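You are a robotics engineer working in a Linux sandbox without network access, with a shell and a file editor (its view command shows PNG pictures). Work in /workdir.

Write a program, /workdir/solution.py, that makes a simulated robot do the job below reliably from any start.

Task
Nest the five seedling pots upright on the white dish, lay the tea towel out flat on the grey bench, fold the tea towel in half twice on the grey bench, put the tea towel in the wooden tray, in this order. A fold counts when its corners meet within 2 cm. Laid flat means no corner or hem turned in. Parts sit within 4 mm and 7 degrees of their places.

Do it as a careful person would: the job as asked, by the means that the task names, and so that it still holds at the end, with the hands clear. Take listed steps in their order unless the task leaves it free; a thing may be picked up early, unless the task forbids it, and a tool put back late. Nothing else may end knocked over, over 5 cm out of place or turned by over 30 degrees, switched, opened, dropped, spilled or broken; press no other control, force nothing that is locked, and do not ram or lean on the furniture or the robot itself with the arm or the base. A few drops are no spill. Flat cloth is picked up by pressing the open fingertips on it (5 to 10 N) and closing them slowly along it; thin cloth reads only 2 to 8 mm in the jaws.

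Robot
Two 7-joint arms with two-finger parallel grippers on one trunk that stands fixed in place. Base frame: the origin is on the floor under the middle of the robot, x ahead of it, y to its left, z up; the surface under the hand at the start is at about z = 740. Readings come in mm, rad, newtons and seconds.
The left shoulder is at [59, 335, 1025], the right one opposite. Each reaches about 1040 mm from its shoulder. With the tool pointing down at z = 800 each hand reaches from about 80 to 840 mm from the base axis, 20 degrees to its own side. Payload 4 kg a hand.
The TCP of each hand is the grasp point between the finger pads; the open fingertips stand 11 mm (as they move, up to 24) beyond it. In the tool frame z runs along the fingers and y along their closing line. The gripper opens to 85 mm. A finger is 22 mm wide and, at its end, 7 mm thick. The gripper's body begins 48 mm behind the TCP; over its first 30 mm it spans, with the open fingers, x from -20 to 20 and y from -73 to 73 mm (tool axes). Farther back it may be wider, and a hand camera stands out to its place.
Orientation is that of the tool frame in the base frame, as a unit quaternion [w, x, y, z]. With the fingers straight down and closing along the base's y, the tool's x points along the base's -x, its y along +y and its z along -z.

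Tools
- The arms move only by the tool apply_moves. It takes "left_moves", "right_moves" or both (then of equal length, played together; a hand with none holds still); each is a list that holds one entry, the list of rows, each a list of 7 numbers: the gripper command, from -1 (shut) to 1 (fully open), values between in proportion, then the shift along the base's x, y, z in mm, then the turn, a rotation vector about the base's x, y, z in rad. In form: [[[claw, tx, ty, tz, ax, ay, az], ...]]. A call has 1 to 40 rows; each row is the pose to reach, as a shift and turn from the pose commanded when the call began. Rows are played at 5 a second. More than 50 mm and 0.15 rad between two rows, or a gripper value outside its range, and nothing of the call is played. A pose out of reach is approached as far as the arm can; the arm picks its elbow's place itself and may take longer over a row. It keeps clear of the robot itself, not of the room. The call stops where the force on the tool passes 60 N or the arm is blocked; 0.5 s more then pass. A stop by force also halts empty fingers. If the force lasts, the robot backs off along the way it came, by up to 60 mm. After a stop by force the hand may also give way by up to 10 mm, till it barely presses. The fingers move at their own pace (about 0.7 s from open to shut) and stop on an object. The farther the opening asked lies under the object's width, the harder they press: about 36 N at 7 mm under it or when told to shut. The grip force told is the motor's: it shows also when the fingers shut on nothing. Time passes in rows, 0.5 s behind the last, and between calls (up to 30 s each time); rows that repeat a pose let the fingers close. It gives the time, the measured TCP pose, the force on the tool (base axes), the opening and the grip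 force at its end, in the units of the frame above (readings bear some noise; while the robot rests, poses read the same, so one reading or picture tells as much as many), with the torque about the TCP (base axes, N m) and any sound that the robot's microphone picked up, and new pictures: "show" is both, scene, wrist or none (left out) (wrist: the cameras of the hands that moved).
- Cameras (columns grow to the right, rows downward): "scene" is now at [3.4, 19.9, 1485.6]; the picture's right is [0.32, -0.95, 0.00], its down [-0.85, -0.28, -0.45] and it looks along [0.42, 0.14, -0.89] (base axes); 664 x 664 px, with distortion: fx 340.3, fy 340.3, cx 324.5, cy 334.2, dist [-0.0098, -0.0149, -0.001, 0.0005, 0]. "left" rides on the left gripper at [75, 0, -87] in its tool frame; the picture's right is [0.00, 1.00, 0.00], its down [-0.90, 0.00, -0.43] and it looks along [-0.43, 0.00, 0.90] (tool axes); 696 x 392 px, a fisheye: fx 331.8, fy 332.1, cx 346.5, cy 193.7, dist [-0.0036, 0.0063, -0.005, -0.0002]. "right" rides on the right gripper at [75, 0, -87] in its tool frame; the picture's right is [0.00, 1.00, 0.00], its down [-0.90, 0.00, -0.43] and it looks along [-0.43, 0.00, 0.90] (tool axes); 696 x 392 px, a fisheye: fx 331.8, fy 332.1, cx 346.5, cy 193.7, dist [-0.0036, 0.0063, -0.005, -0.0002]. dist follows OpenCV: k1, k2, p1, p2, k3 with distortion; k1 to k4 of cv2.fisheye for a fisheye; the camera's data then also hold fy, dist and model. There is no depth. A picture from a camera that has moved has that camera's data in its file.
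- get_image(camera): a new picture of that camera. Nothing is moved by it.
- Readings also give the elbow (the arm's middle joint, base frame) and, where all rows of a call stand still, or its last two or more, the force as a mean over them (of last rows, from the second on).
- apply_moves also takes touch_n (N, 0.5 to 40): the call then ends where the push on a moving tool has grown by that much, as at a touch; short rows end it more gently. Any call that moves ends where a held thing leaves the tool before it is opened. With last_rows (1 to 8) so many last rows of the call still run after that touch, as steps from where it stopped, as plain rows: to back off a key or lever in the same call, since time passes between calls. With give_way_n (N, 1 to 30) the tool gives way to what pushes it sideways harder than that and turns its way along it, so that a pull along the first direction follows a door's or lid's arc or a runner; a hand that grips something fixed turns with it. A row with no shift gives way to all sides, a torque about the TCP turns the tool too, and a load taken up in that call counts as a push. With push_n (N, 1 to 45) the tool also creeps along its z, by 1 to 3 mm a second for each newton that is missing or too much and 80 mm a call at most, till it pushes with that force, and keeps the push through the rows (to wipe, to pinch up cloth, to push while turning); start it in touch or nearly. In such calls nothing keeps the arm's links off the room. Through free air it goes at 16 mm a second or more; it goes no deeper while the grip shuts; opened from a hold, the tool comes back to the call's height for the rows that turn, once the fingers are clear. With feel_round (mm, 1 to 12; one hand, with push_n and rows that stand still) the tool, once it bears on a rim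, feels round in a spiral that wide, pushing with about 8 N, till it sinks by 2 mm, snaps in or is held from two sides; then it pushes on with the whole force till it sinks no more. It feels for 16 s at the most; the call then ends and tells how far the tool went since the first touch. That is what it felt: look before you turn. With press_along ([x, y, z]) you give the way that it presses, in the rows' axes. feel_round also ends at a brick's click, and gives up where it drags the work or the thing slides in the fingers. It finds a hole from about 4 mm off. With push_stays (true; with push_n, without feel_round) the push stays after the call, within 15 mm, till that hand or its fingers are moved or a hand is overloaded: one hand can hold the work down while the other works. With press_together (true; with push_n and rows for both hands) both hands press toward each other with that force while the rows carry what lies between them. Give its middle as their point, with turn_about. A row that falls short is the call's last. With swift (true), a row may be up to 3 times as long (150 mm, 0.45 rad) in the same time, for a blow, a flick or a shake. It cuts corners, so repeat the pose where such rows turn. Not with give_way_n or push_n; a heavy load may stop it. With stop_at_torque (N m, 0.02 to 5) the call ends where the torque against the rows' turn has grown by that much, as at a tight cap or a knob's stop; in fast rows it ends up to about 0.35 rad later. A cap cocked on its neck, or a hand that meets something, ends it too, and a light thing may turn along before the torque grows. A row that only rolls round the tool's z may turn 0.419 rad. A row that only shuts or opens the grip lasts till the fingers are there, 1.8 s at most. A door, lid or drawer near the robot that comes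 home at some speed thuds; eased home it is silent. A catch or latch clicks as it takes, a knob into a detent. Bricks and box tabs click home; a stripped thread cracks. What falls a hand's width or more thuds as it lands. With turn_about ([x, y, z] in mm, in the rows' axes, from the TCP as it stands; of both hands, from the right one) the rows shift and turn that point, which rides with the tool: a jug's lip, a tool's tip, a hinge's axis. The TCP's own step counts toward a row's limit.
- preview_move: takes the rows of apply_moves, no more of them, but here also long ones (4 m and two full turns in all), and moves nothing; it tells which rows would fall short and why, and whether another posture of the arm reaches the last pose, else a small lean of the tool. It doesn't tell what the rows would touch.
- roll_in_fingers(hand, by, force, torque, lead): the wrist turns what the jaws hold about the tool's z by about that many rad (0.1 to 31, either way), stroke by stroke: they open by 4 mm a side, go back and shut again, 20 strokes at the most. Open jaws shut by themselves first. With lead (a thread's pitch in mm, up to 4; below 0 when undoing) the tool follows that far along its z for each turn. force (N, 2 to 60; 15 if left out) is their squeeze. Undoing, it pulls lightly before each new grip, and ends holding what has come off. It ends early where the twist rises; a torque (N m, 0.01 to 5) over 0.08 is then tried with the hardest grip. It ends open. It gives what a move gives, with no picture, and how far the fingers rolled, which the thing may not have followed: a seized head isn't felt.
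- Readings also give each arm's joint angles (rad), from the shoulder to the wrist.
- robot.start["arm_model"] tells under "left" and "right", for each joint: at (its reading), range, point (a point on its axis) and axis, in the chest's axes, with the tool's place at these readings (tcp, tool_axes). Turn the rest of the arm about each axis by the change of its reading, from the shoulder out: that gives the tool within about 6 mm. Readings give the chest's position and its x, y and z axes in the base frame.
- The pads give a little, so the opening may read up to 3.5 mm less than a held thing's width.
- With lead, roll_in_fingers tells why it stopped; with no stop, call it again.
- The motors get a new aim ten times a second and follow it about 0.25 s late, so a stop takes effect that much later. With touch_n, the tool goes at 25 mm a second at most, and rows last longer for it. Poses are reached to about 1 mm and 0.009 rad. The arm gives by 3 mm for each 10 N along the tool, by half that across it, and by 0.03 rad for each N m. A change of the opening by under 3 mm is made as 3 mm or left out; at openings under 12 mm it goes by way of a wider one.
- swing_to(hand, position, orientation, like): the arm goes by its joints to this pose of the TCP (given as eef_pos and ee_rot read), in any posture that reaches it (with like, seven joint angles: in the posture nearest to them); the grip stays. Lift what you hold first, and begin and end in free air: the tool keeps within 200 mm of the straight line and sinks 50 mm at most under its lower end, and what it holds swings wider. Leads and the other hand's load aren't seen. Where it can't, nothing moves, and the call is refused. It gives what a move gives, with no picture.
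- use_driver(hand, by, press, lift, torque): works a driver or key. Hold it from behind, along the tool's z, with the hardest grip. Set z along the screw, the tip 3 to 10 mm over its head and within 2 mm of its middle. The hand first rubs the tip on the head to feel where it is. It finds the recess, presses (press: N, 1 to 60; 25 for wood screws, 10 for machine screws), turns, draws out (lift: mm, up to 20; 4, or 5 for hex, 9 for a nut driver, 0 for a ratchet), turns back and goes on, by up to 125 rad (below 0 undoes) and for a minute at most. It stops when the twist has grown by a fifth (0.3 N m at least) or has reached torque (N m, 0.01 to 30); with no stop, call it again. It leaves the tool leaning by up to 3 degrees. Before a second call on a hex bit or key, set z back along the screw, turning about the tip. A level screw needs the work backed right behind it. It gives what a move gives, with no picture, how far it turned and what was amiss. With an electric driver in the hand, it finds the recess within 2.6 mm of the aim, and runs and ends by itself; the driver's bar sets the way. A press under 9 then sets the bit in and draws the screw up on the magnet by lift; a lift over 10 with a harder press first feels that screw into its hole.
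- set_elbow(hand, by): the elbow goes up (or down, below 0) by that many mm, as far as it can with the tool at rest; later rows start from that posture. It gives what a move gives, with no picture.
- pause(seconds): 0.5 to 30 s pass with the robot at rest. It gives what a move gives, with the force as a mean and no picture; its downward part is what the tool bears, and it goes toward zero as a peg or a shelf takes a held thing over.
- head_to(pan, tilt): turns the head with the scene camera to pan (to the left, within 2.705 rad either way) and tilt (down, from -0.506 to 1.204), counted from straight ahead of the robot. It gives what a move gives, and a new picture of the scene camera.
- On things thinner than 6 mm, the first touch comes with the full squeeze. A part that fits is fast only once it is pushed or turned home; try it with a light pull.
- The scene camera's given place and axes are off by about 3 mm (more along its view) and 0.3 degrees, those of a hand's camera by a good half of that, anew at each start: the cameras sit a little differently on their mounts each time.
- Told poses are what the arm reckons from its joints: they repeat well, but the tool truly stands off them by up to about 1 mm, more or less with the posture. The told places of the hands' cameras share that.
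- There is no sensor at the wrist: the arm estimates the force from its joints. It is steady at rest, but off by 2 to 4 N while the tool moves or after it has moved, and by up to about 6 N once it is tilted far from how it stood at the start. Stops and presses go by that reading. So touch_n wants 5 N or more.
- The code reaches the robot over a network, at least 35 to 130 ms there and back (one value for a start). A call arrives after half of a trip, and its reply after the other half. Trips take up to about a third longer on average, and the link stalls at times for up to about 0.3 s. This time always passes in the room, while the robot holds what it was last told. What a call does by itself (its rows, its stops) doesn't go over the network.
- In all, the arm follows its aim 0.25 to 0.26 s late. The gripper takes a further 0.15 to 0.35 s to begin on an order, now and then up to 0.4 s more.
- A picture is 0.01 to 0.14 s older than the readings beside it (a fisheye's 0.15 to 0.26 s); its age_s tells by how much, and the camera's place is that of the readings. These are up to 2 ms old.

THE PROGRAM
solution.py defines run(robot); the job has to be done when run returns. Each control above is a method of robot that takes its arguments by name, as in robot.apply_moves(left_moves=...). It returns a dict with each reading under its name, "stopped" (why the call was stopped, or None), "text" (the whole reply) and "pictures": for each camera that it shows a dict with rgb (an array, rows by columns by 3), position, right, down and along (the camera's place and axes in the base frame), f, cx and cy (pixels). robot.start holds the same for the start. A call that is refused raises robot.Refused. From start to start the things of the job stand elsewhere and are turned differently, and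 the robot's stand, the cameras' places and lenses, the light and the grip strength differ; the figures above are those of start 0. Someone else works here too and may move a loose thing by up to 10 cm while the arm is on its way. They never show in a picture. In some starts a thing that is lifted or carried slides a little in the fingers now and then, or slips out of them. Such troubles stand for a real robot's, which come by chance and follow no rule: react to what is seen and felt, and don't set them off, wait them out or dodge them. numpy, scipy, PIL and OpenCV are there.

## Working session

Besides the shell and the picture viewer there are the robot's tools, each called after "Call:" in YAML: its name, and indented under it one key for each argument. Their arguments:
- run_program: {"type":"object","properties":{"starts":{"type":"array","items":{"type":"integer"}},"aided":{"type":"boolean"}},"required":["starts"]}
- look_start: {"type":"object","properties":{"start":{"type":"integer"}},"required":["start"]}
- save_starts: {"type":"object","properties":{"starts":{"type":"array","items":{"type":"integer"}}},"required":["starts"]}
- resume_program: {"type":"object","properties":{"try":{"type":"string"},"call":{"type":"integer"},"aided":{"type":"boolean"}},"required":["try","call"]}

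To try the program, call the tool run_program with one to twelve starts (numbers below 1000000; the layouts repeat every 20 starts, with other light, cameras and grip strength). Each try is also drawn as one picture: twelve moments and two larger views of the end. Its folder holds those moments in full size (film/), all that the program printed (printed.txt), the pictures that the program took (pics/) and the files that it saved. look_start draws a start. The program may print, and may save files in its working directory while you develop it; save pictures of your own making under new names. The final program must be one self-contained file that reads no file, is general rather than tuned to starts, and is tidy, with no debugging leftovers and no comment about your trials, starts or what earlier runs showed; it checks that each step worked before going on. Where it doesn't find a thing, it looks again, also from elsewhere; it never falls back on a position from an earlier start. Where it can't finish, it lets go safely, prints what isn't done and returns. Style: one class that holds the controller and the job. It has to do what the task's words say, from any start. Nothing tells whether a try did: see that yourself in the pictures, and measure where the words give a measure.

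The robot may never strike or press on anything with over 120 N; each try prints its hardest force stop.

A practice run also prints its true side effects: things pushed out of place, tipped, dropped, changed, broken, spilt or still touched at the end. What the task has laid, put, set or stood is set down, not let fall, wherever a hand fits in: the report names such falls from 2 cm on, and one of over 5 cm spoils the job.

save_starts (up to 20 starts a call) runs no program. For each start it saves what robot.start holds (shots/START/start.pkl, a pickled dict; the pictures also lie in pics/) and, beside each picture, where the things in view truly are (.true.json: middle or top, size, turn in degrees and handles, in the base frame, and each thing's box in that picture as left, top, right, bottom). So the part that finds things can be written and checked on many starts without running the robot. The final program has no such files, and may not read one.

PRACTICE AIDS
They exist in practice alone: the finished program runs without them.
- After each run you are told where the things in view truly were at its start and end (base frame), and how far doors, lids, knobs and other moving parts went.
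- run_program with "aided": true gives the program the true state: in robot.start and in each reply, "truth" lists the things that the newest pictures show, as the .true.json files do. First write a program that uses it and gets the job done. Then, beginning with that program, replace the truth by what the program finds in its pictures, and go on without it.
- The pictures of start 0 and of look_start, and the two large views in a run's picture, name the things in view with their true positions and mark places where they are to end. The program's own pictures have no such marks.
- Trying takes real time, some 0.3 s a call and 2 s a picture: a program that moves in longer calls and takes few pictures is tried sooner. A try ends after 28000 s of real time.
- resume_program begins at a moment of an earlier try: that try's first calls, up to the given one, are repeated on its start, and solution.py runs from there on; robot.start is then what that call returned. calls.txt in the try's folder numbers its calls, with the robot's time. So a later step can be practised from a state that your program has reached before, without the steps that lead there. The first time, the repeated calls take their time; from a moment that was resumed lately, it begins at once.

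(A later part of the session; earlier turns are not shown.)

Call:
run_program:
  starts: [180,181,182,183,185,186,187,189,191,194,196,199]
  aided: true

```text
start 180: the program ran to its end; ended at 435 s after 270 calls; force stops 0; side effects: none; picture: runs/029_start180/film.png
truly, at the start (base frame, mm): white dish middle [507.0, 508.0, 746.0], turned -81.0 degrees; seedling pot middle [267.0, 610.0, 768.0], turned -66.0 degrees; seedling pot middle [284.0, 511.0, 768.0], turned -86.0 degrees; seedling pot middle [356.0, 599.0, 768.0], turned -85.0 degrees; seedling pot middle [401.0, 497.0, 768.0], turned -69.0 degrees; seedling pot middle [490.0, 595.0, 768.0], turned -90.0 degrees; tea towel middle [448.0, 157.0, 766.0], its own corners [[466.0, 305.0, 741.0], [388.0, 156.0, 743.0], [527.0, 67.0, 741.0], [435.0, 152.0, 816.0]], 20% lying open; grey bench top [580.0, 180.0, 740.0], turned 90.0 degrees; linen tray top [392.0, -193.0, 746.0], turned -81.0 degrees; wooden tray middle [392.0, -193.0, 755.0], turned -81.0 degrees
truly, at the end (base frame, mm): white dish middle [514.0, 508.0, 746.0], turned -77.0 degrees; seedling pot middle [518.0, 509.0, 808.0], turned -65.0 degrees; seedling pot middle [519.0, 509.0, 826.0], turned -149.0 degrees; seedling pot middle [519.0, 509.0, 790.0], turned -83.0 degrees; seedling pot middle [462.0, 503.0, 769.0], turned -79.0 degrees; seedling pot middle [520.0, 510.0, 772.0], turned -93.0 degrees; tea towel middle [448.0, 157.0, 766.0], its own corners [[466.0, 305.0, 741.0], [388.0, 156.0, 743.0], [527.0, 67.0, 741.0], [435.0, 152.0, 816.0]], 20% lying open; grey bench top [580.0, 180.0, 740.0], turned 90.0 degrees; linen tray top [392.0, -193.0, 746.0], turned -81.0 degrees
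Trying a pot again: the pot slipped out
Trying a pot again: the pot slipped out
Trying a pot again: the stack does not show
Trying a pot again: the pot was not upright
Trying a pot again: the pot has moved
Trying a pot again: a pose is out of reach
Trying a pot again: the pot has moved
Trying a pot again: the pot has moved
Trying a pot again: the pot was not upright
Trying a pot again: the pot has moved
Trying a pot again: the pot has moved
Trying a pot again: the pot has moved
Trying a pot again: the pot has moved
Trying a pot again: the pot has moved
Trying a pot again: the pot has moved
Trying a pot again: the pot has moved
Trying a pot again: the pot has moved
Trying a pot again: the pot has moved
Trying a pot again: the pot has moved
Trying a pot again: the pot has moved
Trying a pot again: the pot has moved
Trying a pot again: the pot has moved
Trying a pot again: the pot has moved
Trying a pot again: the pot has moved
Trying a pot again: the pot has moved
Trying a pot again: the pot has moved
self.nest_pots()
    ~~~~~~~~~~~~~~^^
  File "solution.py", line 1277, in g
    return getattr(Job, name)(self, *a)
           ~~~~~~~~~~~~~~~~~~^^^^^^^^^^
  File "solution.py", line 650, in nest_pots
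    raise Trouble("not all pots could be nested")
<run_path>.Trouble: not all pots could be nested

start 181: the program ran to its end; ended at 373 s after 232 calls; force stops 0; side effects: none; picture: runs/029_start181/film.png
truly, at the start (base frame, mm): white dish middle [506.0, 419.0, 746.0], turned -80.0 degrees; seedling pot middle [268.0, 535.0, 768.0], turned -103.0 degrees; seedling pot middle [279.0, 438.0, 768.0], turned -97.0 degrees; seedling pot middle [387.0, 573.0, 768.0], turned -80.0 degrees; seedling pot middle [391.0, 477.0, 768.0], turned -77.0 degrees; seedling pot middle [492.0, 543.0, 768.0], turned -118.0 degrees; tea towel middle [448.0, 107.0, 766.0], its own corners [[466.0, 255.0, 741.0], [388.0, 106.0, 743.0], [527.0, 17.0, 741.0], [435.0, 102.0, 816.0]], 20% lying open; grey bench top [580.0, 130.0, 740.0], turned 90.0 degrees; linen tray top [488.0, -188.0, 746.0], turned -71.0 degrees; wooden tray middle [488.0, -188.0, 755.0], turned -71.0 degrees; yellow t-shirt middle [808.0, 24.0, 772.0], its own corners (two of the hem, then the upper outer ends) [[729.0, 20.0, 741.0], [801.0, 28.0, 741.0], [857.0, -74.0, 741.0], [753.0, 101.0, 741.0]], the middle of its top edge [892.0, 2.0, 745.0], 20% lying open
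truly, at the end (base frame, mm): white dish middle [506.0, 419.0, 746.0], turned -80.0 degrees; seedling pot middle [506.0, 420.0, 826.0], turned -103.0 degrees; seedling pot middle [600.0, 545.0, 764.0], turned 17.0 degrees; seedling pot middle [507.0, 419.0, 790.0], turned -79.0 degrees; seedling pot middle [506.0, 419.0, 808.0], turned -85.0 degrees; seedling pot middle [507.0, 418.0, 772.0], turned -114.0 degrees; tea towel middle [448.0, 107.0, 766.0], its own corners [[466.0, 255.0, 741.0], [388.0, 106.0, 743.0], [527.0, 17.0, 741.0], [435.0, 102.0, 816.0]], 20% lying open; grey bench top [580.0, 130.0, 740.0], turned 90.0 degrees; linen tray top [488.0, -188.0, 746.0], turned -71.0 degrees
Trying a pot again: the pot slipped out
Trying a pot again: the pot slipped out
Trying a pot again: the pot was not upright
Trying a pot again: the pot has moved
Trying a pot again: the pot has moved
Trying a pot again: the pot has moved
Trying a pot again: the pot has moved
Trying a pot again: the pot has moved
Trying a pot again: the pot has moved
Trying a pot again: the pot has moved
Trying a pot again: the pot has moved
Trying a pot again: the pot has moved
Trying a pot again: the pot has moved
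Trying a pot again: the pot has moved
Trying a pot again: the pot has moved
Trying a pot again: the pot has moved
Trying a pot again: the pot has moved
Trying a pot again: the pot has moved
Trying a pot again: the pot has moved
Trying a pot again: the pot has moved
Trying a pot again: the pot has moved
Trying a pot again: the pot has moved
Trying a pot again: the pot has moved
Trying a pot again: the pot has moved
Trying a pot again: the pot has moved
Trying a pot again: the pot has moved
self.nest_pots()
    ~~~~~~~~~~~~~~^^
  File "solution.py", line 1277, in g
    return getattr(Job, name)(self, *a)
           ~~~~~~~~~~~~~~~~~~^^^^^^^^^^
  File "solution.py", line 650, in nest_pots
    raise Trouble("not all pots could be nested")
<run_path>.Trouble: not all pots could be nested

start 182: the program ran to its end; ended at 448 s after 251 calls; force stops 0; side effects: none; picture: runs/029_start182/film.png
truly, at the start (base frame, mm): white dish middle [516.0, 462.0, 746.0], turned -72.0 degrees; seedling pot middle [278.0, 589.0, 768.0], turned -87.0 degrees; seedling pot middle [291.0, 503.0, 768.0], turned -110.0 degrees; seedling pot middle [407.0, 607.0, 768.0], turned -84.0 degrees; seedling pot middle [382.0, 470.0, 768.0], turned -76.0 degrees; seedling pot middle [490.0, 595.0, 768.0], turned -90.0 degrees; tea towel middle [448.0, 157.0, 766.0], its own corners [[466.0, 305.0, 741.0], [388.0, 156.0, 743.0], [527.0, 67.0, 741.0], [435.0, 152.0, 816.0]], 20% lying open; grey bench top [580.0, 180.0, 740.0], turned 90.0 degrees; linen tray top [477.0, -170.0, 746.0], turned -72.0 degrees; wooden tray middle [477.0, -170.0, 755.0], turned -72.0 degrees
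truly, at the end (base frame, mm): white dish middle [516.0, 462.0, 746.0], turned -72.0 degrees; seedling pot middle [516.0, 462.0, 826.0], turned -87.0 degrees; seedling pot middle [516.0, 462.0, 808.0], turned -110.0 degrees; seedling pot middle [611.0, 592.0, 764.0], turned 61.0 degrees; seedling pot middle [517.0, 462.0, 790.0], turned 76.0 degrees; seedling pot middle [518.0, 462.0, 772.0], turned -90.0 degrees; tea towel middle [448.0, 157.0, 766.0], its own corners [[466.0, 305.0, 741.0], [388.0, 156.0, 743.0], [527.0, 67.0, 741.0], [435.0, 152.0, 816.0]], 20% lying open; grey bench top [580.0, 180.0, 740.0], turned 90.0 degrees; linen tray top [477.0, -170.0, 746.0], turned -72.0 degrees
Trying a pot again: the pot slipped out
Trying a pot again: the pot was not upright
Trying a pot again: the pot was not upright
Trying a pot again: the pot slipped out
Trying a pot again: the pot was not upright
Trying a pot again: the pot has moved
Trying a pot again: the pot has moved
Trying a pot again: the pot has moved
Trying a pot again: the pot has moved
Trying a pot again: a pose is out of reach
Trying a pot again: the pot has moved
Trying a pot again: the pot has moved
Trying a pot again: a pose is out of reach
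Trying a pot again: the pot has moved
Trying a pot again: the pot has moved
Trying a pot again: the pot has moved
Trying a pot again: the pot has moved
Trying a pot again: a pose is out of reach
Trying a pot again: the pot has moved
Trying a pot again: the pot has moved
Trying a pot again: a pose is out of reach
Trying a pot again: the pot has moved
Trying a pot again: a pose is out of reach
Trying a pot again: the pot has moved
Trying a pot again: the pot has moved
Trying a pot again: a pose is out of reach
self.nest_pots()
    ~~~~~~~~~~~~~~^^
  File "solution.py", line 1277, in g
    return getattr(Job, name)(self, *a)
           ~~~~~~~~~~~~~~~~~~^^^^^^^^^^
  File "solution.py", line 650, in nest_pots
    raise Trouble("not all pots could be nested")
<run_path>.Trouble: not all pots could be nested

start 183: the program ran to its end; ended at 429 s after 249 calls; force stops 0; side effects: none; picture: runs/029_start183/film.png
truly, at the start (base frame, mm): white dish middle [514.0, 488.0, 746.0], turned -100.0 degrees; seedling pot middle [300.0, 631.0, 768.0], turned -81.0 degrees; seedling pot middle [278.0, 513.0, 768.0], turned -97.0 degrees; seedling pot middle [401.0, 613.0, 768.0], turned -110.0 degrees; seedling pot middle [380.0, 501.0, 768.0], turned -79.0 degrees; seedling pot middle [483.0, 583.0, 768.0], turned -88.0 degrees; tea towel middle [448.0, 157.0, 766.0], its own corners [[466.0, 305.0, 741.0], [388.0, 157.0, 743.0], [527.0, 68.0, 741.0], [435.0, 153.0, 816.0]], 20% lying open; grey bench top [580.0, 180.0, 740.0], turned 90.0 degrees; linen tray top [470.0, -206.0, 746.0], turned -68.0 degrees; wooden tray middle [470.0, -206.0, 755.0], turned -68.0 degrees
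truly, at the end (base frame, mm): white dish middle [515.0, 488.0, 746.0], turned -100.0 degrees; seedling pot middle [300.0, 631.0, 768.0], turned -81.0 degrees; seedling pot middle [657.0, 580.0, 764.0], turned 97.0 degrees; seedling pot middle [511.0, 487.0, 808.0], turned -95.0 degrees; seedling pot middle [512.0, 487.0, 790.0], turned 178.0 degrees; seedling pot middle [513.0, 487.0, 772.0], turned -95.0 degrees; tea towel middle [448.0, 157.0, 766.0], its own corners [[466.0, 305.0, 741.0], [388.0, 157.0, 743.0], [527.0, 68.0, 741.0], [435.0, 153.0, 816.0]], 20% lying open; grey bench top [580.0, 180.0, 740.0], turned 90.0 degrees; linen tray top [470.0, -206.0, 746.0], turned -68.0 degrees
Trying a pot again: the pot slipped out
Trying a pot again: the pot was not upright
Trying a pot again: the pot slipped out
Trying a pot again: the pot was not upright
Trying a pot again: the pot has moved
Trying a pot again: the pot slipped out
Trying a pot again: the pot has moved
Trying a pot again: the pot has moved
Trying a pot again: the pot has moved
Trying a pot again: the pot has moved
Trying a pot again: the pot has moved
Trying a pot again: the pot has moved
Trying a pot again: the pot has moved
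Trying a pot again: the pot has moved
Trying a pot again: the pot has moved
Trying a pot again: the pot has moved
Trying a pot again: the pot has moved
Trying a pot again: the pot has moved
Trying a pot again: the pot was not upright
Trying a pot again: the pot was not upright
Trying a pot again: the pot has moved
Trying a pot again: the pot has moved
Trying a pot again: the pot has moved
Trying a pot again: the pot has moved
Trying a pot again: the pot has moved
Trying a pot again: the pot has moved
Trying a pot again: the pot has moved
self.nest_pots()
    ~~~~~~~~~~~~~~^^
  File "solution.py", line 1277, in g
    return getattr(Job, name)(self, *a)
           ~~~~~~~~~~~~~~~~~~^^^^^^^^^^
  File "solution.py", line 650, in nest_pots
    raise Trouble("not all pots could be nested")
<run_path>.Trouble: not all pots could be nested

start 185: the program ran to its end; ended at 369 s after 199 calls; force stops 0; side effects: none; picture: runs/029_start185/film.png
truly, at the start (base frame, mm): white dish middle [511.0, 482.0, 746.0], turned -87.0 degrees; seedling pot middle [256.0, 610.0, 768.0], turned -114.0 degrees; seedling pot middle [295.0, 487.0, 768.0], turned -73.0 degrees; seedling pot middle [370.0, 604.0, 768.0], turned -112.0 degrees; seedling pot middle [393.0, 500.0, 768.0], turned -87.0 degrees; seedling pot middle [485.0, 598.0, 768.0], turned -94.0 degrees; tea towel middle [448.0, 157.0, 766.0], its own corners [[466.0, 305.0, 741.0], [388.0, 157.0, 743.0], [527.0, 68.0, 741.0], [435.0, 153.0, 816.0]], 20% lying open; grey bench top [580.0, 180.0, 740.0], turned 90.0 degrees; linen tray top [456.0, -225.0, 746.0], turned -89.0 degrees; wooden tray middle [456.0, -225.0, 755.0], turned -89.0 degrees
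truly, at the end (base frame, mm): white dish middle [511.0, 482.0, 746.0], turned -87.0 degrees; seedling pot middle [511.0, 482.0, 844.0], turned -113.0 degrees; seedling pot middle [510.0, 483.0, 826.0], turned -73.0 degrees; seedling pot middle [511.0, 482.0, 808.0], turned -68.0 degrees; seedling pot middle [512.0, 482.0, 790.0], turned 98.0 degrees; seedling pot middle [512.0, 482.0, 772.0], turned -98.0 degrees; tea towel middle [448.0, 157.0, 766.0], its own corners [[466.0, 305.0, 741.0], [388.0, 157.0, 743.0], [527.0, 68.0, 741.0], [435.0, 153.0, 816.0]], 20% lying open; grey bench top [580.0, 180.0, 740.0], turned 90.0 degrees; linen tray top [456.0, -225.0, 746.0], turned -89.0 degrees; wooden tray middle [456.0, -225.0, 755.0], turned -89.0 degrees
Trying a pot again: the pot has moved
Trying a pot again: the pot slipped out
Trying a pot again: the pot was not upright
Trying a pot again: the pot has moved
Trying a pot again: the pot was not upright
Trying a pot again: the pot slipped out
Trying a pot again: the pot was not upright
Trying a pot again: the pot has moved
Trying a pot again: the pot has moved
Trying a pot again: the pot has moved
Trying a pot again: the pot has moved
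Trying a pot again: the pot was not upright
Trying a pot again: the pot slipped out

start 186: the program ran to its end; ended at 405 s after 228 calls; force stops 0; side effects: none; picture: runs/029_start186/film.png
truly, at the start (base frame, mm): white dish middle [504.0, 479.0, 746.0], turned -76.0 degrees; seedling pot middle [276.0, 593.0, 768.0], turned -97.0 degrees; seedling pot middle [276.0, 488.0, 768.0], turned -93.0 degrees; seedling pot middle [380.0, 594.0, 768.0], turned -93.0 degrees; seedling pot middle [404.0, 513.0, 768.0], turned -90.0 degrees; seedling pot middle [494.0, 600.0, 768.0], turned -94.0 degrees; tea towel middle [448.0, 157.0, 766.0], its own corners [[466.0, 305.0, 741.0], [388.0, 157.0, 743.0], [527.0, 68.0, 741.0], [435.0, 153.0, 816.0]], 20% lying open; grey bench top [580.0, 180.0, 740.0], turned 90.0 degrees; linen tray top [482.0, -148.0, 746.0], turned -79.0 degrees; wooden tray middle [482.0, -148.0, 755.0], turned -79.0 degrees
truly, at the end (base frame, mm): white dish middle [506.0, 479.0, 746.0], turned -76.0 degrees; seedling pot middle [505.0, 479.0, 808.0], turned -98.0 degrees; seedling pot middle [506.0, 479.0, 790.0], turned -101.0 degrees; seedling pot middle [506.0, 479.0, 772.0], turned -92.0 degrees; seedling pot middle [602.0, 610.0, 764.0], turned 179.0 degrees; tea towel middle [448.0, 157.0, 766.0], its own corners [[466.0, 305.0, 741.0], [388.0, 157.0, 743.0], [527.0, 68.0, 741.0], [435.0, 153.0, 816.0]], 20% lying open; grey bench top [580.0, 180.0, 740.0], turned 90.0 degrees; linen tray top [482.0, -148.0, 746.0], turned -79.0 degrees
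Trying a pot again: the pot slipped out
Trying a pot again: the pot was not upright
Trying a pot again: the pot has moved
Trying a pot again: the pot has moved
Trying a pot again: the pot has moved
Trying a pot again: the pot has moved
Trying a pot again: the pot slipped out
Trying a pot again: the pot has moved
Trying a pot again: the pot has moved
Trying a pot again: the pot has moved
Trying a pot again: the pot has moved
Trying a pot again: the pot has moved
Trying a pot again: the pot has moved
Trying a pot again: the pot was not upright
Trying a pot again: the pot has moved
Trying a pot again: the pot has moved
Trying a pot again: the pot has moved
Trying a pot again: the pot has moved
Trying a pot again: the pot has moved
Trying a pot again: the pot has moved
Trying a pot again: the pot has moved
Trying a pot again: the pot has moved
Trying a pot again: the pot has moved
Trying a pot again: the pot has moved
Trying a pot again: the pot has moved
Trying a pot again: the pot has moved
Trying a pot again: a pose is out of reach
self.nest_pots()
    ~~~~~~~~~~~~~~^^
  File "solution.py", line 1277, in g
    return getattr(Job, name)(self, *a)
           ~~~~~~~~~~~~~~~~~~^^^^^^^^^^
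  File "solution.py", line 650, in nest_pots
    raise Trouble("not all pots could be nested")
<run_path>.Trouble: not all pots could be nested

start 187: the program ran to its end; ended at 409 s after 251 calls; force stops 0; side effects: none; picture: runs/029_start187/film.png
truly, at the start (base frame, mm): white dish middle [509.0, 482.0, 746.0], turned -85.0 degrees; seedling pot middle [257.0, 577.0, 768.0], turned -90.0 degrees; seedling pot middle [290.0, 500.0, 768.0], turned -90.0 degrees; seedling pot middle [374.0, 605.0, 768.0], turned -96.0 degrees; seedling pot middle [413.0, 481.0, 768.0], turned -95.0 degrees; seedling pot middle [491.0, 579.0, 768.0], turned -89.0 degrees; tea towel middle [448.0, 157.0, 766.0], its own corners [[466.0, 305.0, 741.0], [388.0, 157.0, 743.0], [527.0, 68.0, 741.0], [435.0, 153.0, 816.0]], 20% lying open; grey bench top [580.0, 180.0, 740.0], turned 90.0 degrees; linen tray top [382.0, -178.0, 746.0], turned -98.0 degrees; wooden tray middle [382.0, -178.0, 755.0], turned -98.0 degrees
truly, at the end (base frame, mm): white dish middle [509.0, 482.0, 746.0], turned -85.0 degrees; seedling pot middle [484.0, 546.0, 773.0], turned -86.0 degrees; seedling pot middle [515.0, 475.0, 808.0], turned -90.0 degrees; seedling pot middle [514.0, 475.0, 826.0], turned -101.0 degrees; seedling pot middle [514.0, 475.0, 772.0], turned -105.0 degrees; seedling pot middle [514.0, 475.0, 790.0], turned 125.0 degrees; tea towel middle [448.0, 157.0, 766.0], its own corners [[466.0, 305.0, 741.0], [388.0, 157.0, 743.0], [527.0, 68.0, 741.0], [435.0, 153.0, 816.0]], 20% lying open; grey bench top [580.0, 180.0, 740.0], turned 90.0 degrees; linen tray top [382.0, -178.0, 746.0], turned -98.0 degrees
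Trying a pot again: the pot slipped out
Trying a pot again: the pot was not upright
Trying a pot again: the pot slipped out
Trying a pot again: the pot was not upright
Trying a pot again: a pot does not show clearly
Trying a pot again: the pot was not upright
Trying a pot again: the pot slipped out
Trying a pot again: a pot does not show clearly
Trying a pot again: a pot does not show clearly
Trying a pot again: the pot has moved
Trying a pot again: a pot does not show clearly
Trying a pot again: the pot has moved
Trying a pot again: a pot does not show clearly
Trying a pot again: a pot does not show clearly
Trying a pot again: the pot has moved
Trying a pot again: a pot does not show clearly
Trying a pot again: a pot does not show clearly
Trying a pot again: the pot has moved
Trying a pot again: a pot does not show clearly
Trying a pot again: the pot has moved
Trying a pot again: a pot does not show clearly
Trying a pot again: the pot has moved
Trying a pot again: the pot has moved
Trying a pot again: a pot does not show clearly
Trying a pot again: a pot does not show clearly
Trying a pot again: a pot does not show clearly
self.nest_pots()
    ~~~~~~~~~~~~~~^^
  File "solution.py", line 1277, in g
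    return getattr(Job, name)(self, *a)
           ~~~~~~~~~~~~~~~~~~^^^^^^^^^^
  File "solution.py", line 650, in nest_pots
    raise Trouble("not all pots could be nested")
<run_path>.Trouble: not all pots could be nested

start 189: the program ran to its end; ended at 431 s after 246 calls; force stops 0; side effects: none; picture: runs/029_start189/film.png
truly, at the start (base frame, mm): white dish middle [508.0, 472.0, 746.0], turned -96.0 degrees; seedling pot middle [272.0, 582.0, 768.0], turned -109.0 degrees; seedling pot middle [290.0, 500.0, 768.0], turned -90.0 degrees; seedling pot middle [376.0, 601.0, 768.0], turned -86.0 degrees; seedling pot middle [377.0, 475.0, 768.0], turned -80.0 degrees; seedling pot middle [480.0, 599.0, 768.0], turned -95.0 degrees; tea towel middle [448.0, 157.0, 766.0], its own corners [[466.0, 305.0, 741.0], [388.0, 157.0, 743.0], [527.0, 68.0, 741.0], [435.0, 153.0, 816.0]], 20% lying open; grey bench top [580.0, 180.0, 740.0], turned 90.0 degrees; linen tray top [414.0, -227.0, 746.0], turned -103.0 degrees; wooden tray middle [414.0, -227.0, 755.0], turned -103.0 degrees
truly, at the end (base frame, mm): white dish middle [508.0, 472.0, 746.0], turned -96.0 degrees; seedling pot middle [508.0, 472.0, 826.0], turned -109.0 degrees; seedling pot middle [508.0, 473.0, 808.0], turned -90.0 degrees; seedling pot middle [603.0, 602.0, 764.0], turned 68.0 degrees; seedling pot middle [507.0, 473.0, 790.0], turned -119.0 degrees; seedling pot middle [508.0, 473.0, 772.0], turned -96.0 degrees; tea towel middle [448.0, 157.0, 766.0], its own corners [[466.0, 305.0, 741.0], [388.0, 157.0, 743.0], [527.0, 68.0, 741.0], [435.0, 153.0, 816.0]], 20% lying open; grey bench top [580.0, 180.0, 740.0], turned 90.0 degrees; linen tray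 top [414.0, -227.0, 746.0], turned -103.0 degrees; wooden tray middle [414.0, -227.0, 755.0], turned -103.0 degrees
Trying a pot again: the pot slipped out
Trying a pot again: the pot was not upright
Trying a pot again: the pot slipped out
Trying a pot again: the pot was not upright
Trying a pot again: a pose is out of reach
Trying a pot again: the pot has moved
Trying a pot again: the pot has moved
Trying a pot again: a pose is out of reach
Trying a pot again: the pot has moved
Trying a pot again: a pose is out of reach
Trying a pot again: the pot has moved
Trying a pot again: the pot has moved
Trying a pot again: a pose is out of reach
Trying a pot again: the pot has moved
Trying a pot again: the pot has moved
Trying a pot again: the pot has moved
Trying a pot again: the pot has moved
Trying a pot again: a pose is out of reach
Trying a pot again: the pot has moved
Trying a pot again: the pot has moved
Trying a pot again: a pose is out of reach
Trying a pot again: the pot has moved
Trying a pot again: a pose is out of reach
Trying a pot again: the pot has moved
Trying a pot again: the pot has moved
Trying a pot again: a pose is out of reach
self.nest_pots()
    ~~~~~~~~~~~~~~^^
  File "solution.py", line 1277, in g
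    return getattr(Job, name)(self, *a)
           ~~~~~~~~~~~~~~~~~~^^^^^^^^^^
  File "solution.py", line 650, in nest_pots
    raise Trouble("not all pots could be nested")
<run_path>.Trouble: not all pots could be nested

start 191: the program ran to its end; ended at 157 s after 102 calls; force stops 0; side effects: none; picture: runs/029_start191/film.png
truly, at the start (base frame, mm): white dish middle [511.0, 464.0, 746.0], turned -113.0 degrees; seedling pot middle [294.0, 610.0, 768.0], turned -65.0 degrees; seedling pot middle [287.0, 516.0, 768.0], turned -103.0 degrees; seedling pot middle [413.0, 623.0, 768.0], turned -96.0 degrees; seedling pot middle [381.0, 491.0, 768.0], turned -104.0 degrees; seedling pot middle [490.0, 595.0, 768.0], turned -90.0 degrees; tea towel middle [448.0, 157.0, 766.0], its own corners [[466.0, 305.0, 741.0], [388.0, 157.0, 743.0], [527.0, 68.0, 741.0], [435.0, 153.0, 816.0]], 20% lying open; grey bench top [580.0, 180.0, 740.0], turned 90.0 degrees; linen tray top [454.0, -157.0, 746.0], turned -114.0 degrees; wooden tray middle [454.0, -157.0, 755.0], turned -114.0 degrees
truly, at the end (base frame, mm): white dish middle [511.0, 464.0, 746.0], turned -113.0 degrees; seedling pot middle [520.0, 465.0, 844.0], turned -64.0 degrees; seedling pot middle [520.0, 465.0, 826.0], turned -103.0 degrees; seedling pot middle [520.0, 466.0, 808.0], turned -99.0 degrees; seedling pot middle [520.0, 465.0, 790.0], turned -116.0 degrees; seedling pot middle [520.0, 465.0, 772.0], turned -96.0 degrees; tea towel middle [448.0, 157.0, 766.0], its own corners [[466.0, 305.0, 741.0], [388.0, 157.0, 743.0], [527.0, 68.0, 741.0], [435.0, 153.0, 816.0]], 20% lying open; grey bench top [580.0, 180.0, 740.0], turned 90.0 degrees; linen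 tray top [454.0, -157.0, 746.0], turned -114.0 degrees
Trying a pot again: the pot slipped out
Trying a pot again: the pot slipped out
Trying a pot again: the pot slipped out

start 194: the program ran to its end; ended at 392 s after 253 calls; force stops 0; side effects: none; picture: runs/029_start194/film.png
truly, at the start (base frame, mm): white dish middle [504.0, 430.0, 746.0], turned -94.0 degrees; seedling pot middle [267.0, 541.0, 768.0], turned -120.0 degrees; seedling pot middle [291.0, 450.0, 768.0], turned -83.0 degrees; seedling pot middle [394.0, 567.0, 768.0], turned -93.0 degrees; seedling pot middle [405.0, 480.0, 768.0], turned -63.0 degrees; seedling pot middle [490.0, 545.0, 768.0], turned -90.0 degrees; tea towel middle [448.0, 107.0, 766.0], its own corners [[466.0, 255.0, 741.0], [388.0, 107.0, 743.0], [527.0, 18.0, 741.0], [435.0, 103.0, 816.0]], 20% lying open; grey bench top [580.0, 130.0, 740.0], turned 90.0 degrees; linen tray top [415.0, -196.0, 746.0], turned -116.0 degrees; wooden tray middle [415.0, -196.0, 755.0], turned -116.0 degrees
truly, at the end (base frame, mm): white dish middle [504.0, 430.0, 746.0], turned -94.0 degrees; seedling pot middle [503.0, 430.0, 826.0], turned -121.0 degrees; seedling pot middle [503.0, 429.0, 808.0], turned 140.0 degrees; seedling pot middle [503.0, 428.0, 790.0], turned -93.0 degrees; seedling pot middle [504.0, 428.0, 772.0], turned -63.0 degrees; seedling pot middle [547.0, 549.0, 764.0], turned -84.0 degrees; tea towel middle [448.0, 107.0, 766.0], its own corners [[466.0, 255.0, 741.0], [388.0, 107.0, 743.0], [527.0, 18.0, 741.0], [435.0, 103.0, 816.0]], 20% lying open; grey bench top [580.0, 130.0, 740.0], turned 90.0 degrees; linen tray top [415.0, -196.0, 746.0], turned -116.0 degrees
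Trying a pot again: the pot slipped out
Trying a pot again: the pot slipped out
Trying a pot again: the pot was not upright
Trying a pot again: the pot has moved
Trying a pot again: the pot has moved
Trying a pot again: the pot has moved
Trying a pot again: the pot has moved
Trying a pot again: the pot has moved
Trying a pot again: the pot has moved
Trying a pot again: the pot has moved
Trying a pot again: the pot has moved
Trying a pot again: the pot has moved
Trying a pot again: the pot has moved
Trying a pot again: the pot has moved
Trying a pot again: the pot has moved
Trying a pot again: the pot has moved
Trying a pot again: the pot has moved
Trying a pot again: the pot has moved
Trying a pot again: the pot has moved
Trying a pot again: the pot has moved
Trying a pot again: the pot has moved
Trying a pot again: the pot has moved
Trying a pot again: the pot has moved
Trying a pot again: the pot has moved
Trying a pot again: the pot has moved
Trying a pot again: the pot has moved
self.nest_pots()
    ~~~~~~~~~~~~~~^^
  File "solution.py", line 1277, in g
    return getattr(Job, name)(self, *a)
           ~~~~~~~~~~~~~~~~~~^^^^^^^^^^
  File "solution.py", line 650, in nest_pots
    raise Trouble("not all pots could be nested")
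<run_path>.Trouble: not all pots could be nested

start 196: the program ran to its end; ended at 443 s after 248 calls; force stops 0; side effects: none; picture: runs/029_start196/film.png
truly, at the start (base frame, mm): white dish middle [509.0, 450.0, 746.0], turned -51.0 degrees; seedling pot middle [289.0, 593.0, 768.0], turned -80.0 degrees; seedling pot middle [292.0, 488.0, 768.0], turned -95.0 degrees; seedling pot middle [384.0, 603.0, 768.0], turned -100.0 degrees; seedling pot middle [380.0, 471.0, 768.0], turned -125.0 degrees; seedling pot middle [488.0, 588.0, 768.0], turned -102.0 degrees; tea towel middle [448.0, 157.0, 766.0], its own corners [[466.0, 305.0, 741.0], [388.0, 157.0, 743.0], [527.0, 68.0, 741.0], [435.0, 153.0, 816.0]], 20% lying open; grey bench top [580.0, 180.0, 740.0], turned 90.0 degrees; linen tray top [480.0, -169.0, 746.0], turned -113.0 degrees; wooden tray middle [480.0, -169.0, 755.0], turned -113.0 degrees
truly, at the end (base frame, mm): white dish middle [509.0, 450.0, 746.0], turned -51.0 degrees; seedling pot middle [509.0, 451.0, 844.0], turned 96.0 degrees; seedling pot middle [508.0, 450.0, 826.0], turned -37.0 degrees; seedling pot middle [509.0, 450.0, 790.0], turned -101.0 degrees; seedling pot middle [510.0, 450.0, 772.0], turned -126.0 degrees; seedling pot middle [509.0, 450.0, 808.0], turned -138.0 degrees; tea towel middle [448.0, 157.0, 766.0], its own corners [[466.0, 305.0, 741.0], [388.0, 157.0, 743.0], [527.0, 68.0, 741.0], [435.0, 153.0, 816.0]], 20% lying open; grey bench top [580.0, 180.0, 740.0], turned 90.0 degrees; linen tray top [480.0, -169.0, 746.0], turned -113.0 degrees
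Trying a pot again: the pot slipped out
Trying a pot again: the pot has moved
Trying a pot again: the pot was not upright
Trying a pot again: the pot has moved
Trying a pot again: the pot has moved
Trying a pot again: the pot has moved
Trying a pot again: the pot slipped out
Trying a pot again: the pot was not upright
Trying a pot again: the pot has moved
Trying a pot again: the pot has moved
Trying a pot again: the pot has moved
Trying a pot again: the pot was not upright
Trying a pot again: the pot slipped out
Trying a pot again: the pot was not upright
Trying a pot again: the pot has moved
Trying a pot again: the pot has moved
Trying a pot again: the pot has moved
Trying a pot again: a pose is out of reach
Trying a pot again: the pot has moved
Trying a pot again: the pot has moved
Trying a pot again: the pot was not upright

start 199: the program ran to its end; ended at 281 s after 153 calls; force stops 0; side effects: none; picture: runs/029_start199/film.png
truly, at the start (base frame, mm): white dish middle [506.0, 476.0, 746.0], turned -85.0 degrees; seedling pot middle [276.0, 634.0, 768.0], turned -127.0 degrees; seedling pot middle [279.0, 493.0, 768.0], turned -100.0 degrees; seedling pot middle [389.0, 590.0, 768.0], turned -86.0 degrees; seedling pot middle [414.0, 478.0, 768.0], turned -83.0 degrees; seedling pot middle [480.0, 592.0, 768.0], turned -93.0 degrees; tea towel middle [448.0, 157.0, 766.0], its own corners [[466.0, 305.0, 741.0], [388.0, 157.0, 743.0], [527.0, 68.0, 741.0], [435.0, 153.0, 816.0]], 20% lying open; grey bench top [580.0, 180.0, 740.0], turned 90.0 degrees; linen tray top [420.0, -229.0, 746.0], turned -116.0 degrees; wooden tray middle [420.0, -229.0, 755.0], turned -116.0 degrees
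truly, at the end (base frame, mm): white dish middle [506.0, 476.0, 746.0], turned -85.0 degrees; seedling pot middle [507.0, 475.0, 844.0], turned -59.0 degrees; seedling pot middle [507.0, 476.0, 826.0], turned -97.0 degrees; seedling pot middle [507.0, 475.0, 808.0], turned -40.0 degrees; seedling pot middle [507.0, 476.0, 772.0], turned -84.0 degrees; seedling pot middle [507.0, 476.0, 790.0], turned 68.0 degrees; tea towel middle [448.0, 157.0, 766.0], its own corners [[466.0, 305.0, 741.0], [388.0, 157.0, 743.0], [527.0, 68.0, 741.0], [435.0, 153.0, 816.0]], 20% lying open; grey bench top [580.0, 180.0, 740.0], turned 90.0 degrees; linen tray top [420.0, -229.0, 746.0], turned -116.0 degrees; wooden tray middle [420.0, -229.0, 755.0], turned -116.0 degrees
Trying a pot again: the pot slipped out
Trying a pot again: the pot was not upright
Trying a pot again: the pot has moved
Trying a pot again: the pot slipped out
Trying a pot again: the pot slipped out
Trying a pot again: the pot was not upright
Trying a pot again: the pot has moved
Trying a pot again: the pot was not upright
```

```bash
cd /workdir; for n in 181 182 186 189 194; do echo "#### $n"; grep -E "right_pot\(|== right_pot|DROPPED|RIGHTING|fit_fallen|TROUBLE" runs/029_start$n/log.txt | cut -c1-260 | head -14; done; grep -n "" runs/029_start181/log.txt | awk -F: '/== right_pot/{f=1} f' | head -32 | cut -c1-200
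```

```text
#### 181
DROPPED 449.3+463.1j
DROPPED 396.6+425.5j
      fit_fallen_pot -> (381.9+389.9j, 4.25)
== right_pot 381.9+389.9j 4.25 plan (-2.04, 0.0-0.0j, 0) [([268, 535, 768], 0), ([387, 405, 764], 72), ([507, 419, 790], 0), ([506, 419, 808], 0), ([507, 418, 772], 0)]
#### 182
DROPPED 405.3+467.5j
      fit_fallen_pot -> (339.5+481.8j, 2.94)
== right_pot 339.5+481.8j 2.94 plan (-0.20, 0.0+0.0j, 0) [([278, 589, 768], 0), ([291, 503, 768], 0), ([407, 607, 768], 0), ([357, 478, 764], 72), ([518, 463, 772], 0)]
      fit_fallen_pot -> (626.6+582.0j, 5.66)
== right_pot 626.6+582.0j 5.66 plan (-0.62, <144.3, 1.26) [([278, 589, 768], 0), ([291, 503, 768], 0), ([407, 607, 768], 0), ([611, 593, 764], 72), ([518, 463, 772], 0)]
DROPPED 441.2+515.6j
      fit_fallen_pot -> (377.6+522.1j, 3.05)
== right_pot 377.6+522.1j 3.05 plan (-0.09, 0.0+0.0j, 0) [([278, 589, 768], 0), ([291, 503, 768], 0), ([395, 521, 764], 72), ([517, 462, 790], 0), ([518, 462, 772], 0)]
      fit_fallen_pot -> (626.5+581.7j, 5.66)
== right_pot 626.5+581.7j 5.66 plan (-0.62, <144.5, 1.26) [([516, 462, 826], 0), ([516, 462, 808], 0), ([611, 592, 764], 72), ([517, 462, 790], 0), ([518, 462, 772], 0)]
RIGHTING FAILED a pose is out of reach
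      fit_fallen_pot -> (626.4+581.4j, 5.67)
== right_pot 626.4+581.4j 5.67 plan (-0.61, <145.1, 1.26) [([516, 462, 826], 0), ([516, 462, 808], 0), ([611, 592, 764], 72), ([517, 462, 790], 0), ([518, 462, 772], 0)]
RIGHTING FAILED a pose is out of reach
#### 186
DROPPED 463.4+517.5j
      fit_fallen_pot -> (410.2+396.8j, 3.61)
== right_pot 410.2+396.8j 3.61 plan (0.47, 0.0+0.0j, 0) [([276, 593, 768], 0), ([276, 488, 768], 0), ([380, 594, 768], 0), ([503, 481, 772], 0), ([423, 404, 764], 72)]
DROPPED 282.8+487.9j
      fit_fallen_pot -> (225.5+493.1j, 3.06)
== right_pot 225.5+493.1j 3.06 plan (-0.08, <175.5, 0) [([505, 479, 808], 0), ([241, 491, 764], 72), ([506, 479, 790], 0), ([506, 479, 772], 0), ([602, 607, 764], 72)]
      fit_fallen_pot -> (620.1+600.0j, 5.68)
== right_pot 620.1+600.0j 5.68 plan (-0.60, <145.4, 1.26) [([505, 479, 808], 0), ([448, 741, 768], 180), ([506, 479, 790], 0), ([506, 479, 772], 0), ([602, 610, 764], 72)]
RIGHTING FAILED a pose is out of reach
#### 189
DROPPED 377.2+475.4j
      fit_fallen_pot -> (437.4+484.5j, 0.19)
== right_pot 437.4+484.5j 0.19 plan (0.19, <-169.1, 1.26) [([272, 582, 768], 0), ([290, 500, 768], 0), ([376, 601, 768], 0), ([421, 483, 764], 72), ([508, 473, 772], 0)]
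DROPPED 379.0+594.8j
      fit_fallen_pot -> (308.8+630.8j, 2.66)
== right_pot 308.8+630.8j 2.66 plan (-0.48, 0.0+0.0j, 0) [([508, 472, 826], 0), ([508, 473, 808], 0), ([326, 624, 764], 72), ([507, 473, 790], 0), ([508, 473, 772], 0)]
      fit_fallen_pot -> (617.4+589.6j, 5.70)
== right_pot 617.4+589.6j 5.70 plan (-0.58, <146.7, 1.26) [([508, 472, 826], 0), ([508, 473, 808], 0), ([603, 602, 764], 72), ([507, 473, 790], 0), ([508, 473, 772], 0)]
RIGHTING FAILED a pose is out of reach
      fit_fallen_pot -> (617.3+589.6j, 5.70)
== right_pot 617.3+589.6j 5.70 plan (-0.59, <146.3, 1.26) [([508, 472, 826], 0), ([508, 473, 808], 0), ([603, 602, 764], 72), ([507, 473, 790], 0), ([508, 473, 772], 0)]
RIGHTING FAILED a pose is out of reach
      fit_fallen_pot -> (617.4+589.8j, 5.69)
== right_pot 617.4+589.8j 5.69 plan (-0.60, <145.9, 1.26) [([508, 472, 826], 0), ([508, 473, 808], 0), ([603, 602, 764], 72), ([507, 473, 790], 0), ([508, 473, 772], 0)]
#### 194
DROPPED 487.8+544.8j
DROPPED 298.4+449.1j
      fit_fallen_pot -> (289.3+490.1j, 2.09)
== right_pot 289.3+490.1j 2.09 plan (2.09, <-60.2, 1.26) [([267, 542, 768], 0), ([299, 473, 764], 72), ([505, 429, 790], 0), ([505, 429, 772], 0), ([547, 549, 764], 72)]
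98:== right_pot 381.9+389.9j 4.25 plan (-2.04, 0.0-0.0j, 0) [([268, 535, 768], 0), ([387, 405, 764], 72), ([507, 419, 790], 0), ([506, 419, 808], 0), ([507, 418, 772], 0)]
99:112s/124 right_pot_709 | l 382.0+390.3j z815.0 F[0.0,-0.9,1.8] gap 78.0 gf 0 J[-0.2,0.4,0.0,2.2,-0.0,0.6,2.2] 
100:115s/127 right_pot_711 | l 381.3+389.6j z757.7 F[0.5,-0.9,2.4] gap 78.0 gf 0 J[-0.2,0.5,0.0,2.2,-0.0,0.4,2.2] 
101:117s/128 right_pot_712 | l 381.8+389.8j z758.0 F[-0.3,-1.0,1.7] gap 57.6 gf 21 J[-0.2,0.5,0.0,2.2,-0.0,0.4,2.2] 
102:121s/134 right_pot_720 | l 616.2+540.0j z790.0 F[0.3,-1.0,-0.1] gap 57.6 gf 21 J[-0.2,0.9,0.3,1.2,-0.3,1.0,1.2] 
103:124s/138 right_pot_722 | l 616.5+539.8j z757.9 F[0.6,0.1,2.2] gap 57.6 gf 21 J[-0.2,0.9,0.3,1.3,-0.3,1.0,1.2] STOP stopped in row 14 (left hand): the force on the tool changed by as much as was as
104:126s/139 right_pot_723 | l 616.5+539.9j z757.9 F[0.7,0.0,2.1] gap 76.8 gf 0 J[-0.2,0.9,0.3,1.3,-0.3,1.0,1.2] 
105:127s/140 right_pot_724 | l 615.8+539.7j z890.5 F[1.1,-0.3,-0.3] gap 76.8 gf 0 J[-0.2,0.8,0.4,1.1,-0.3,1.3,1.1] 
106:130s/142 survey_stack_625 | l 506.7+474.7j z922.2 F[0.1,0.9,0.4] gap 83.5 gf 0 J[-0.2,0.5,0.1,1.6,-0.1,1.1,1.9] 
107:    s019_survey_stack_627_left [[466, 255, 741], [388, 106, 743], [527, 17, 741], [435, 102, 816]] open 0.2
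108:      fit_rim -> (507.5+415.4j, 834.4, 1.00)
109:132s/145 nest_pots_642 | l 412.9+506.6j z1050.6 F[0.5,-0.4,0.1] gap 83.5 gf 0 J[-0.3,0.2,0.2,1.5,-0.0,1.4,2.1] 
110:    s020_nest_pots_642_left
111:135s/149 take_pot_662 | l 585.9+530.3j z829.9 F[0.0,-0.9,1.3] gap 75.6 gf 0 J[-0.1,0.8,0.4,1.4,-0.4,1.1,0.6] 
112:    s021_take_pot_663_left
113:139s/153 survey_stack_625 | l 506.9+474.2j z923.2 F[1.1,-0.7,1.1] gap 83.5 gf 0 J[-0.2,0.5,0.1,1.6,-0.1,1.1,1.9] 
114:    s022_survey_stack_627_left [[466, 255, 741], [388, 106, 743], [527, 17, 741], [435, 102, 816]] open 0.2
115:      fit_rim -> (507.7+414.9j, 835.0, 1.00)
116:141s/156 nest_pots_642 | l 394.3+339.7j z1050.2 F[0.6,0.5,-0.8] gap 83.5 gf 0 J[-0.0,0.1,0.0,1.7,0.0,1.4,1.6] 
117:    s023_nest_pots_642_left
118:145s/159 take_pot_662 | l 269.4+526.5j z830.1 F[0.3,-0.4,1.8] gap 73.7 gf 0 J[-0.5,0.3,0.4,2.3,-0.2,0.6,1.0] 
119:    s024_take_pot_663_left
120:      fit_rim -> (271.9+535.8j, 795.5, 1.00)
121:146s/161 take_pot_671 | l 268.1+534.7j z803.6 F[-0.3,-1.5,1.9] gap 73.7 gf 0 J[-0.5,0.4,0.3,2.3,-0.3,0.5,1.1] 
122:147s/162 take_pot_672 | l 268.1+535.2j z779.2 F[0.3,0.1,1.3] gap 73.7 gf 0 J[-0.6,0.4,0.3,2.3,-0.3,0.4,1.1] 
123:149s/165 take_pot_674 | l 267.8+534.7j z779.2 F[0.1,-0.2,1.5] gap 57.1 gf 22 J[-0.6,0.4,0.3,2.3,-0.3,0.4,1.1] 
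124:== set_pot 3 [([268, 535, 768], 0), ([600, 545, 764], 72), ([507, 419, 790], 0), ([506, 419, 808], 0), ([507, 418, 772], 0)]
125:152s/169 set_pot_732 | l 451.2+421.0j z889.5 F[-0.5,-0.4,0.7] gap 57.1 gf 22 J[-0.0,0.4,0.3,1.9,-0.1,0.9,0.4] 
126:    s025_set_pot_736_left
127:      fit_rim -> (510.3+420.6j, 834.5, 1.00)
128:      fit_rim -> (420.5+422.1j, 788.4, 0.00)
129:153s/171 lower_pot_744 | l 506.7+418.9j z889.3 F[-1.6,-0.9,0.3] gap 57.1 gf 21 J[-0.0,0.5,0.3,1.7,-0.2,1.0,0.3] 
```

```bash
cd /workdir; cat dev/sheet.py; python dev/sheet.py /tmp/a.png 3 0.75 runs/029_start181/s020*.pkl runs/029_start181/s021*.pkl $(ls runs/029_start181/s0[34]*take_pot*.pkl | head -2) $(ls runs/029_start194/s04*take_pot*.pkl | head -1)  $(ls runs/029_start187/s05*take_pot*.pkl | head -2) $(ls runs/029_start180/s05*take_pot*.pkl | head -1) $(ls runs/029_start180/s05*nest_pots*.pkl | head -1); grep -E -B3 "TROUBLE|RIGHTING" runs/029_start189/log.txt | cut -c1-200 | head -12
```

```text
import sys, glob, cv2, numpy as np, os
# sheet.py out cols scale files...
out, cols, scale = sys.argv[1], int(sys.argv[2]), float(sys.argv[3])
ims = []
for f in sys.argv[4:]:
    if f.endswith('.pkl'):
        import pickle
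        im = pickle.load(open(f, 'rb'))['pic']['rgb'][:, :, ::-1].copy()
    else:
        im = cv2.imread(f)
    im = cv2.resize(im, None, fx=scale, fy=scale, interpolation=cv2.INTER_AREA if scale < 1 else cv2.INTER_CUBIC)
    cv2.putText(im, os.path.basename(f)[:-4], (4, 14), 0, 0.5, (0, 0, 255), 1)
    ims.append(im)
rows = []
for i in range(0, len(ims), cols):
    r = ims[i:i + cols]
    h = max(a.shape[0] for a in r)
    rows.append(np.hstack([np.pad(a, ((0, h - a.shape[0]), (0, 0), (0, 0))) for a in r]))
w = max(r.shape[1] for r in rows)
cv2.imwrite(out, np.vstack([np.pad(r, ((0, 0), (0, w - r.shape[1]), (0, 0))) for r in rows]))
      fit_fallen_pot -> (617.4+589.6j, 5.70)
== right_pot 617.4+589.6j 5.70 plan (-0.58, <146.7, 1.26) [([508, 472, 826], 0), ([508, 473, 808], 0), ([603, 602, 764], 72), ([507, 473, 790], 0), ([508, 473, 772], 0)]
199s/217 right_pot_709 | l 628.3+580.8j z956.2 F[-2.1,2.2,-0.3] gap 74.4 gf 0 J[-0.2,1.2,0.4,0.2,-0.0,2.0,1.0] MISS 145 
RIGHTING FAILED a pose is out of reach
--
      fit_fallen_pot -> (617.3+589.6j, 5.70)
== right_pot 617.3+589.6j 5.70 plan (-0.59, <146.3, 1.26) [([508, 472, 826], 0), ([508, 473, 808], 0), ([603, 602, 764], 72), ([507, 473, 790], 0), ([508, 473, 772], 0)]
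231s/255 right_pot_709 | l 628.4+580.9j z957.1 F[-3.3,0.8,-0.9] gap 74.0 gf 0 J[-0.3,1.2,0.3,0.1,0.1,2.1,1.0] MISS 146 
RIGHTING FAILED a pose is out of reach
--
      fit_fallen_pot -> (617.4+589.8j, 5.69)
== right_pot 617.4+589.8j 5.69 plan (-0.60, <145.9, 1.26) [([508, 472, 826], 0), ([508, 473, 808], 0), ([603, 602, 764], 72), ([507, 473, 790], 0), ([508, 473, 772], 0)]
```

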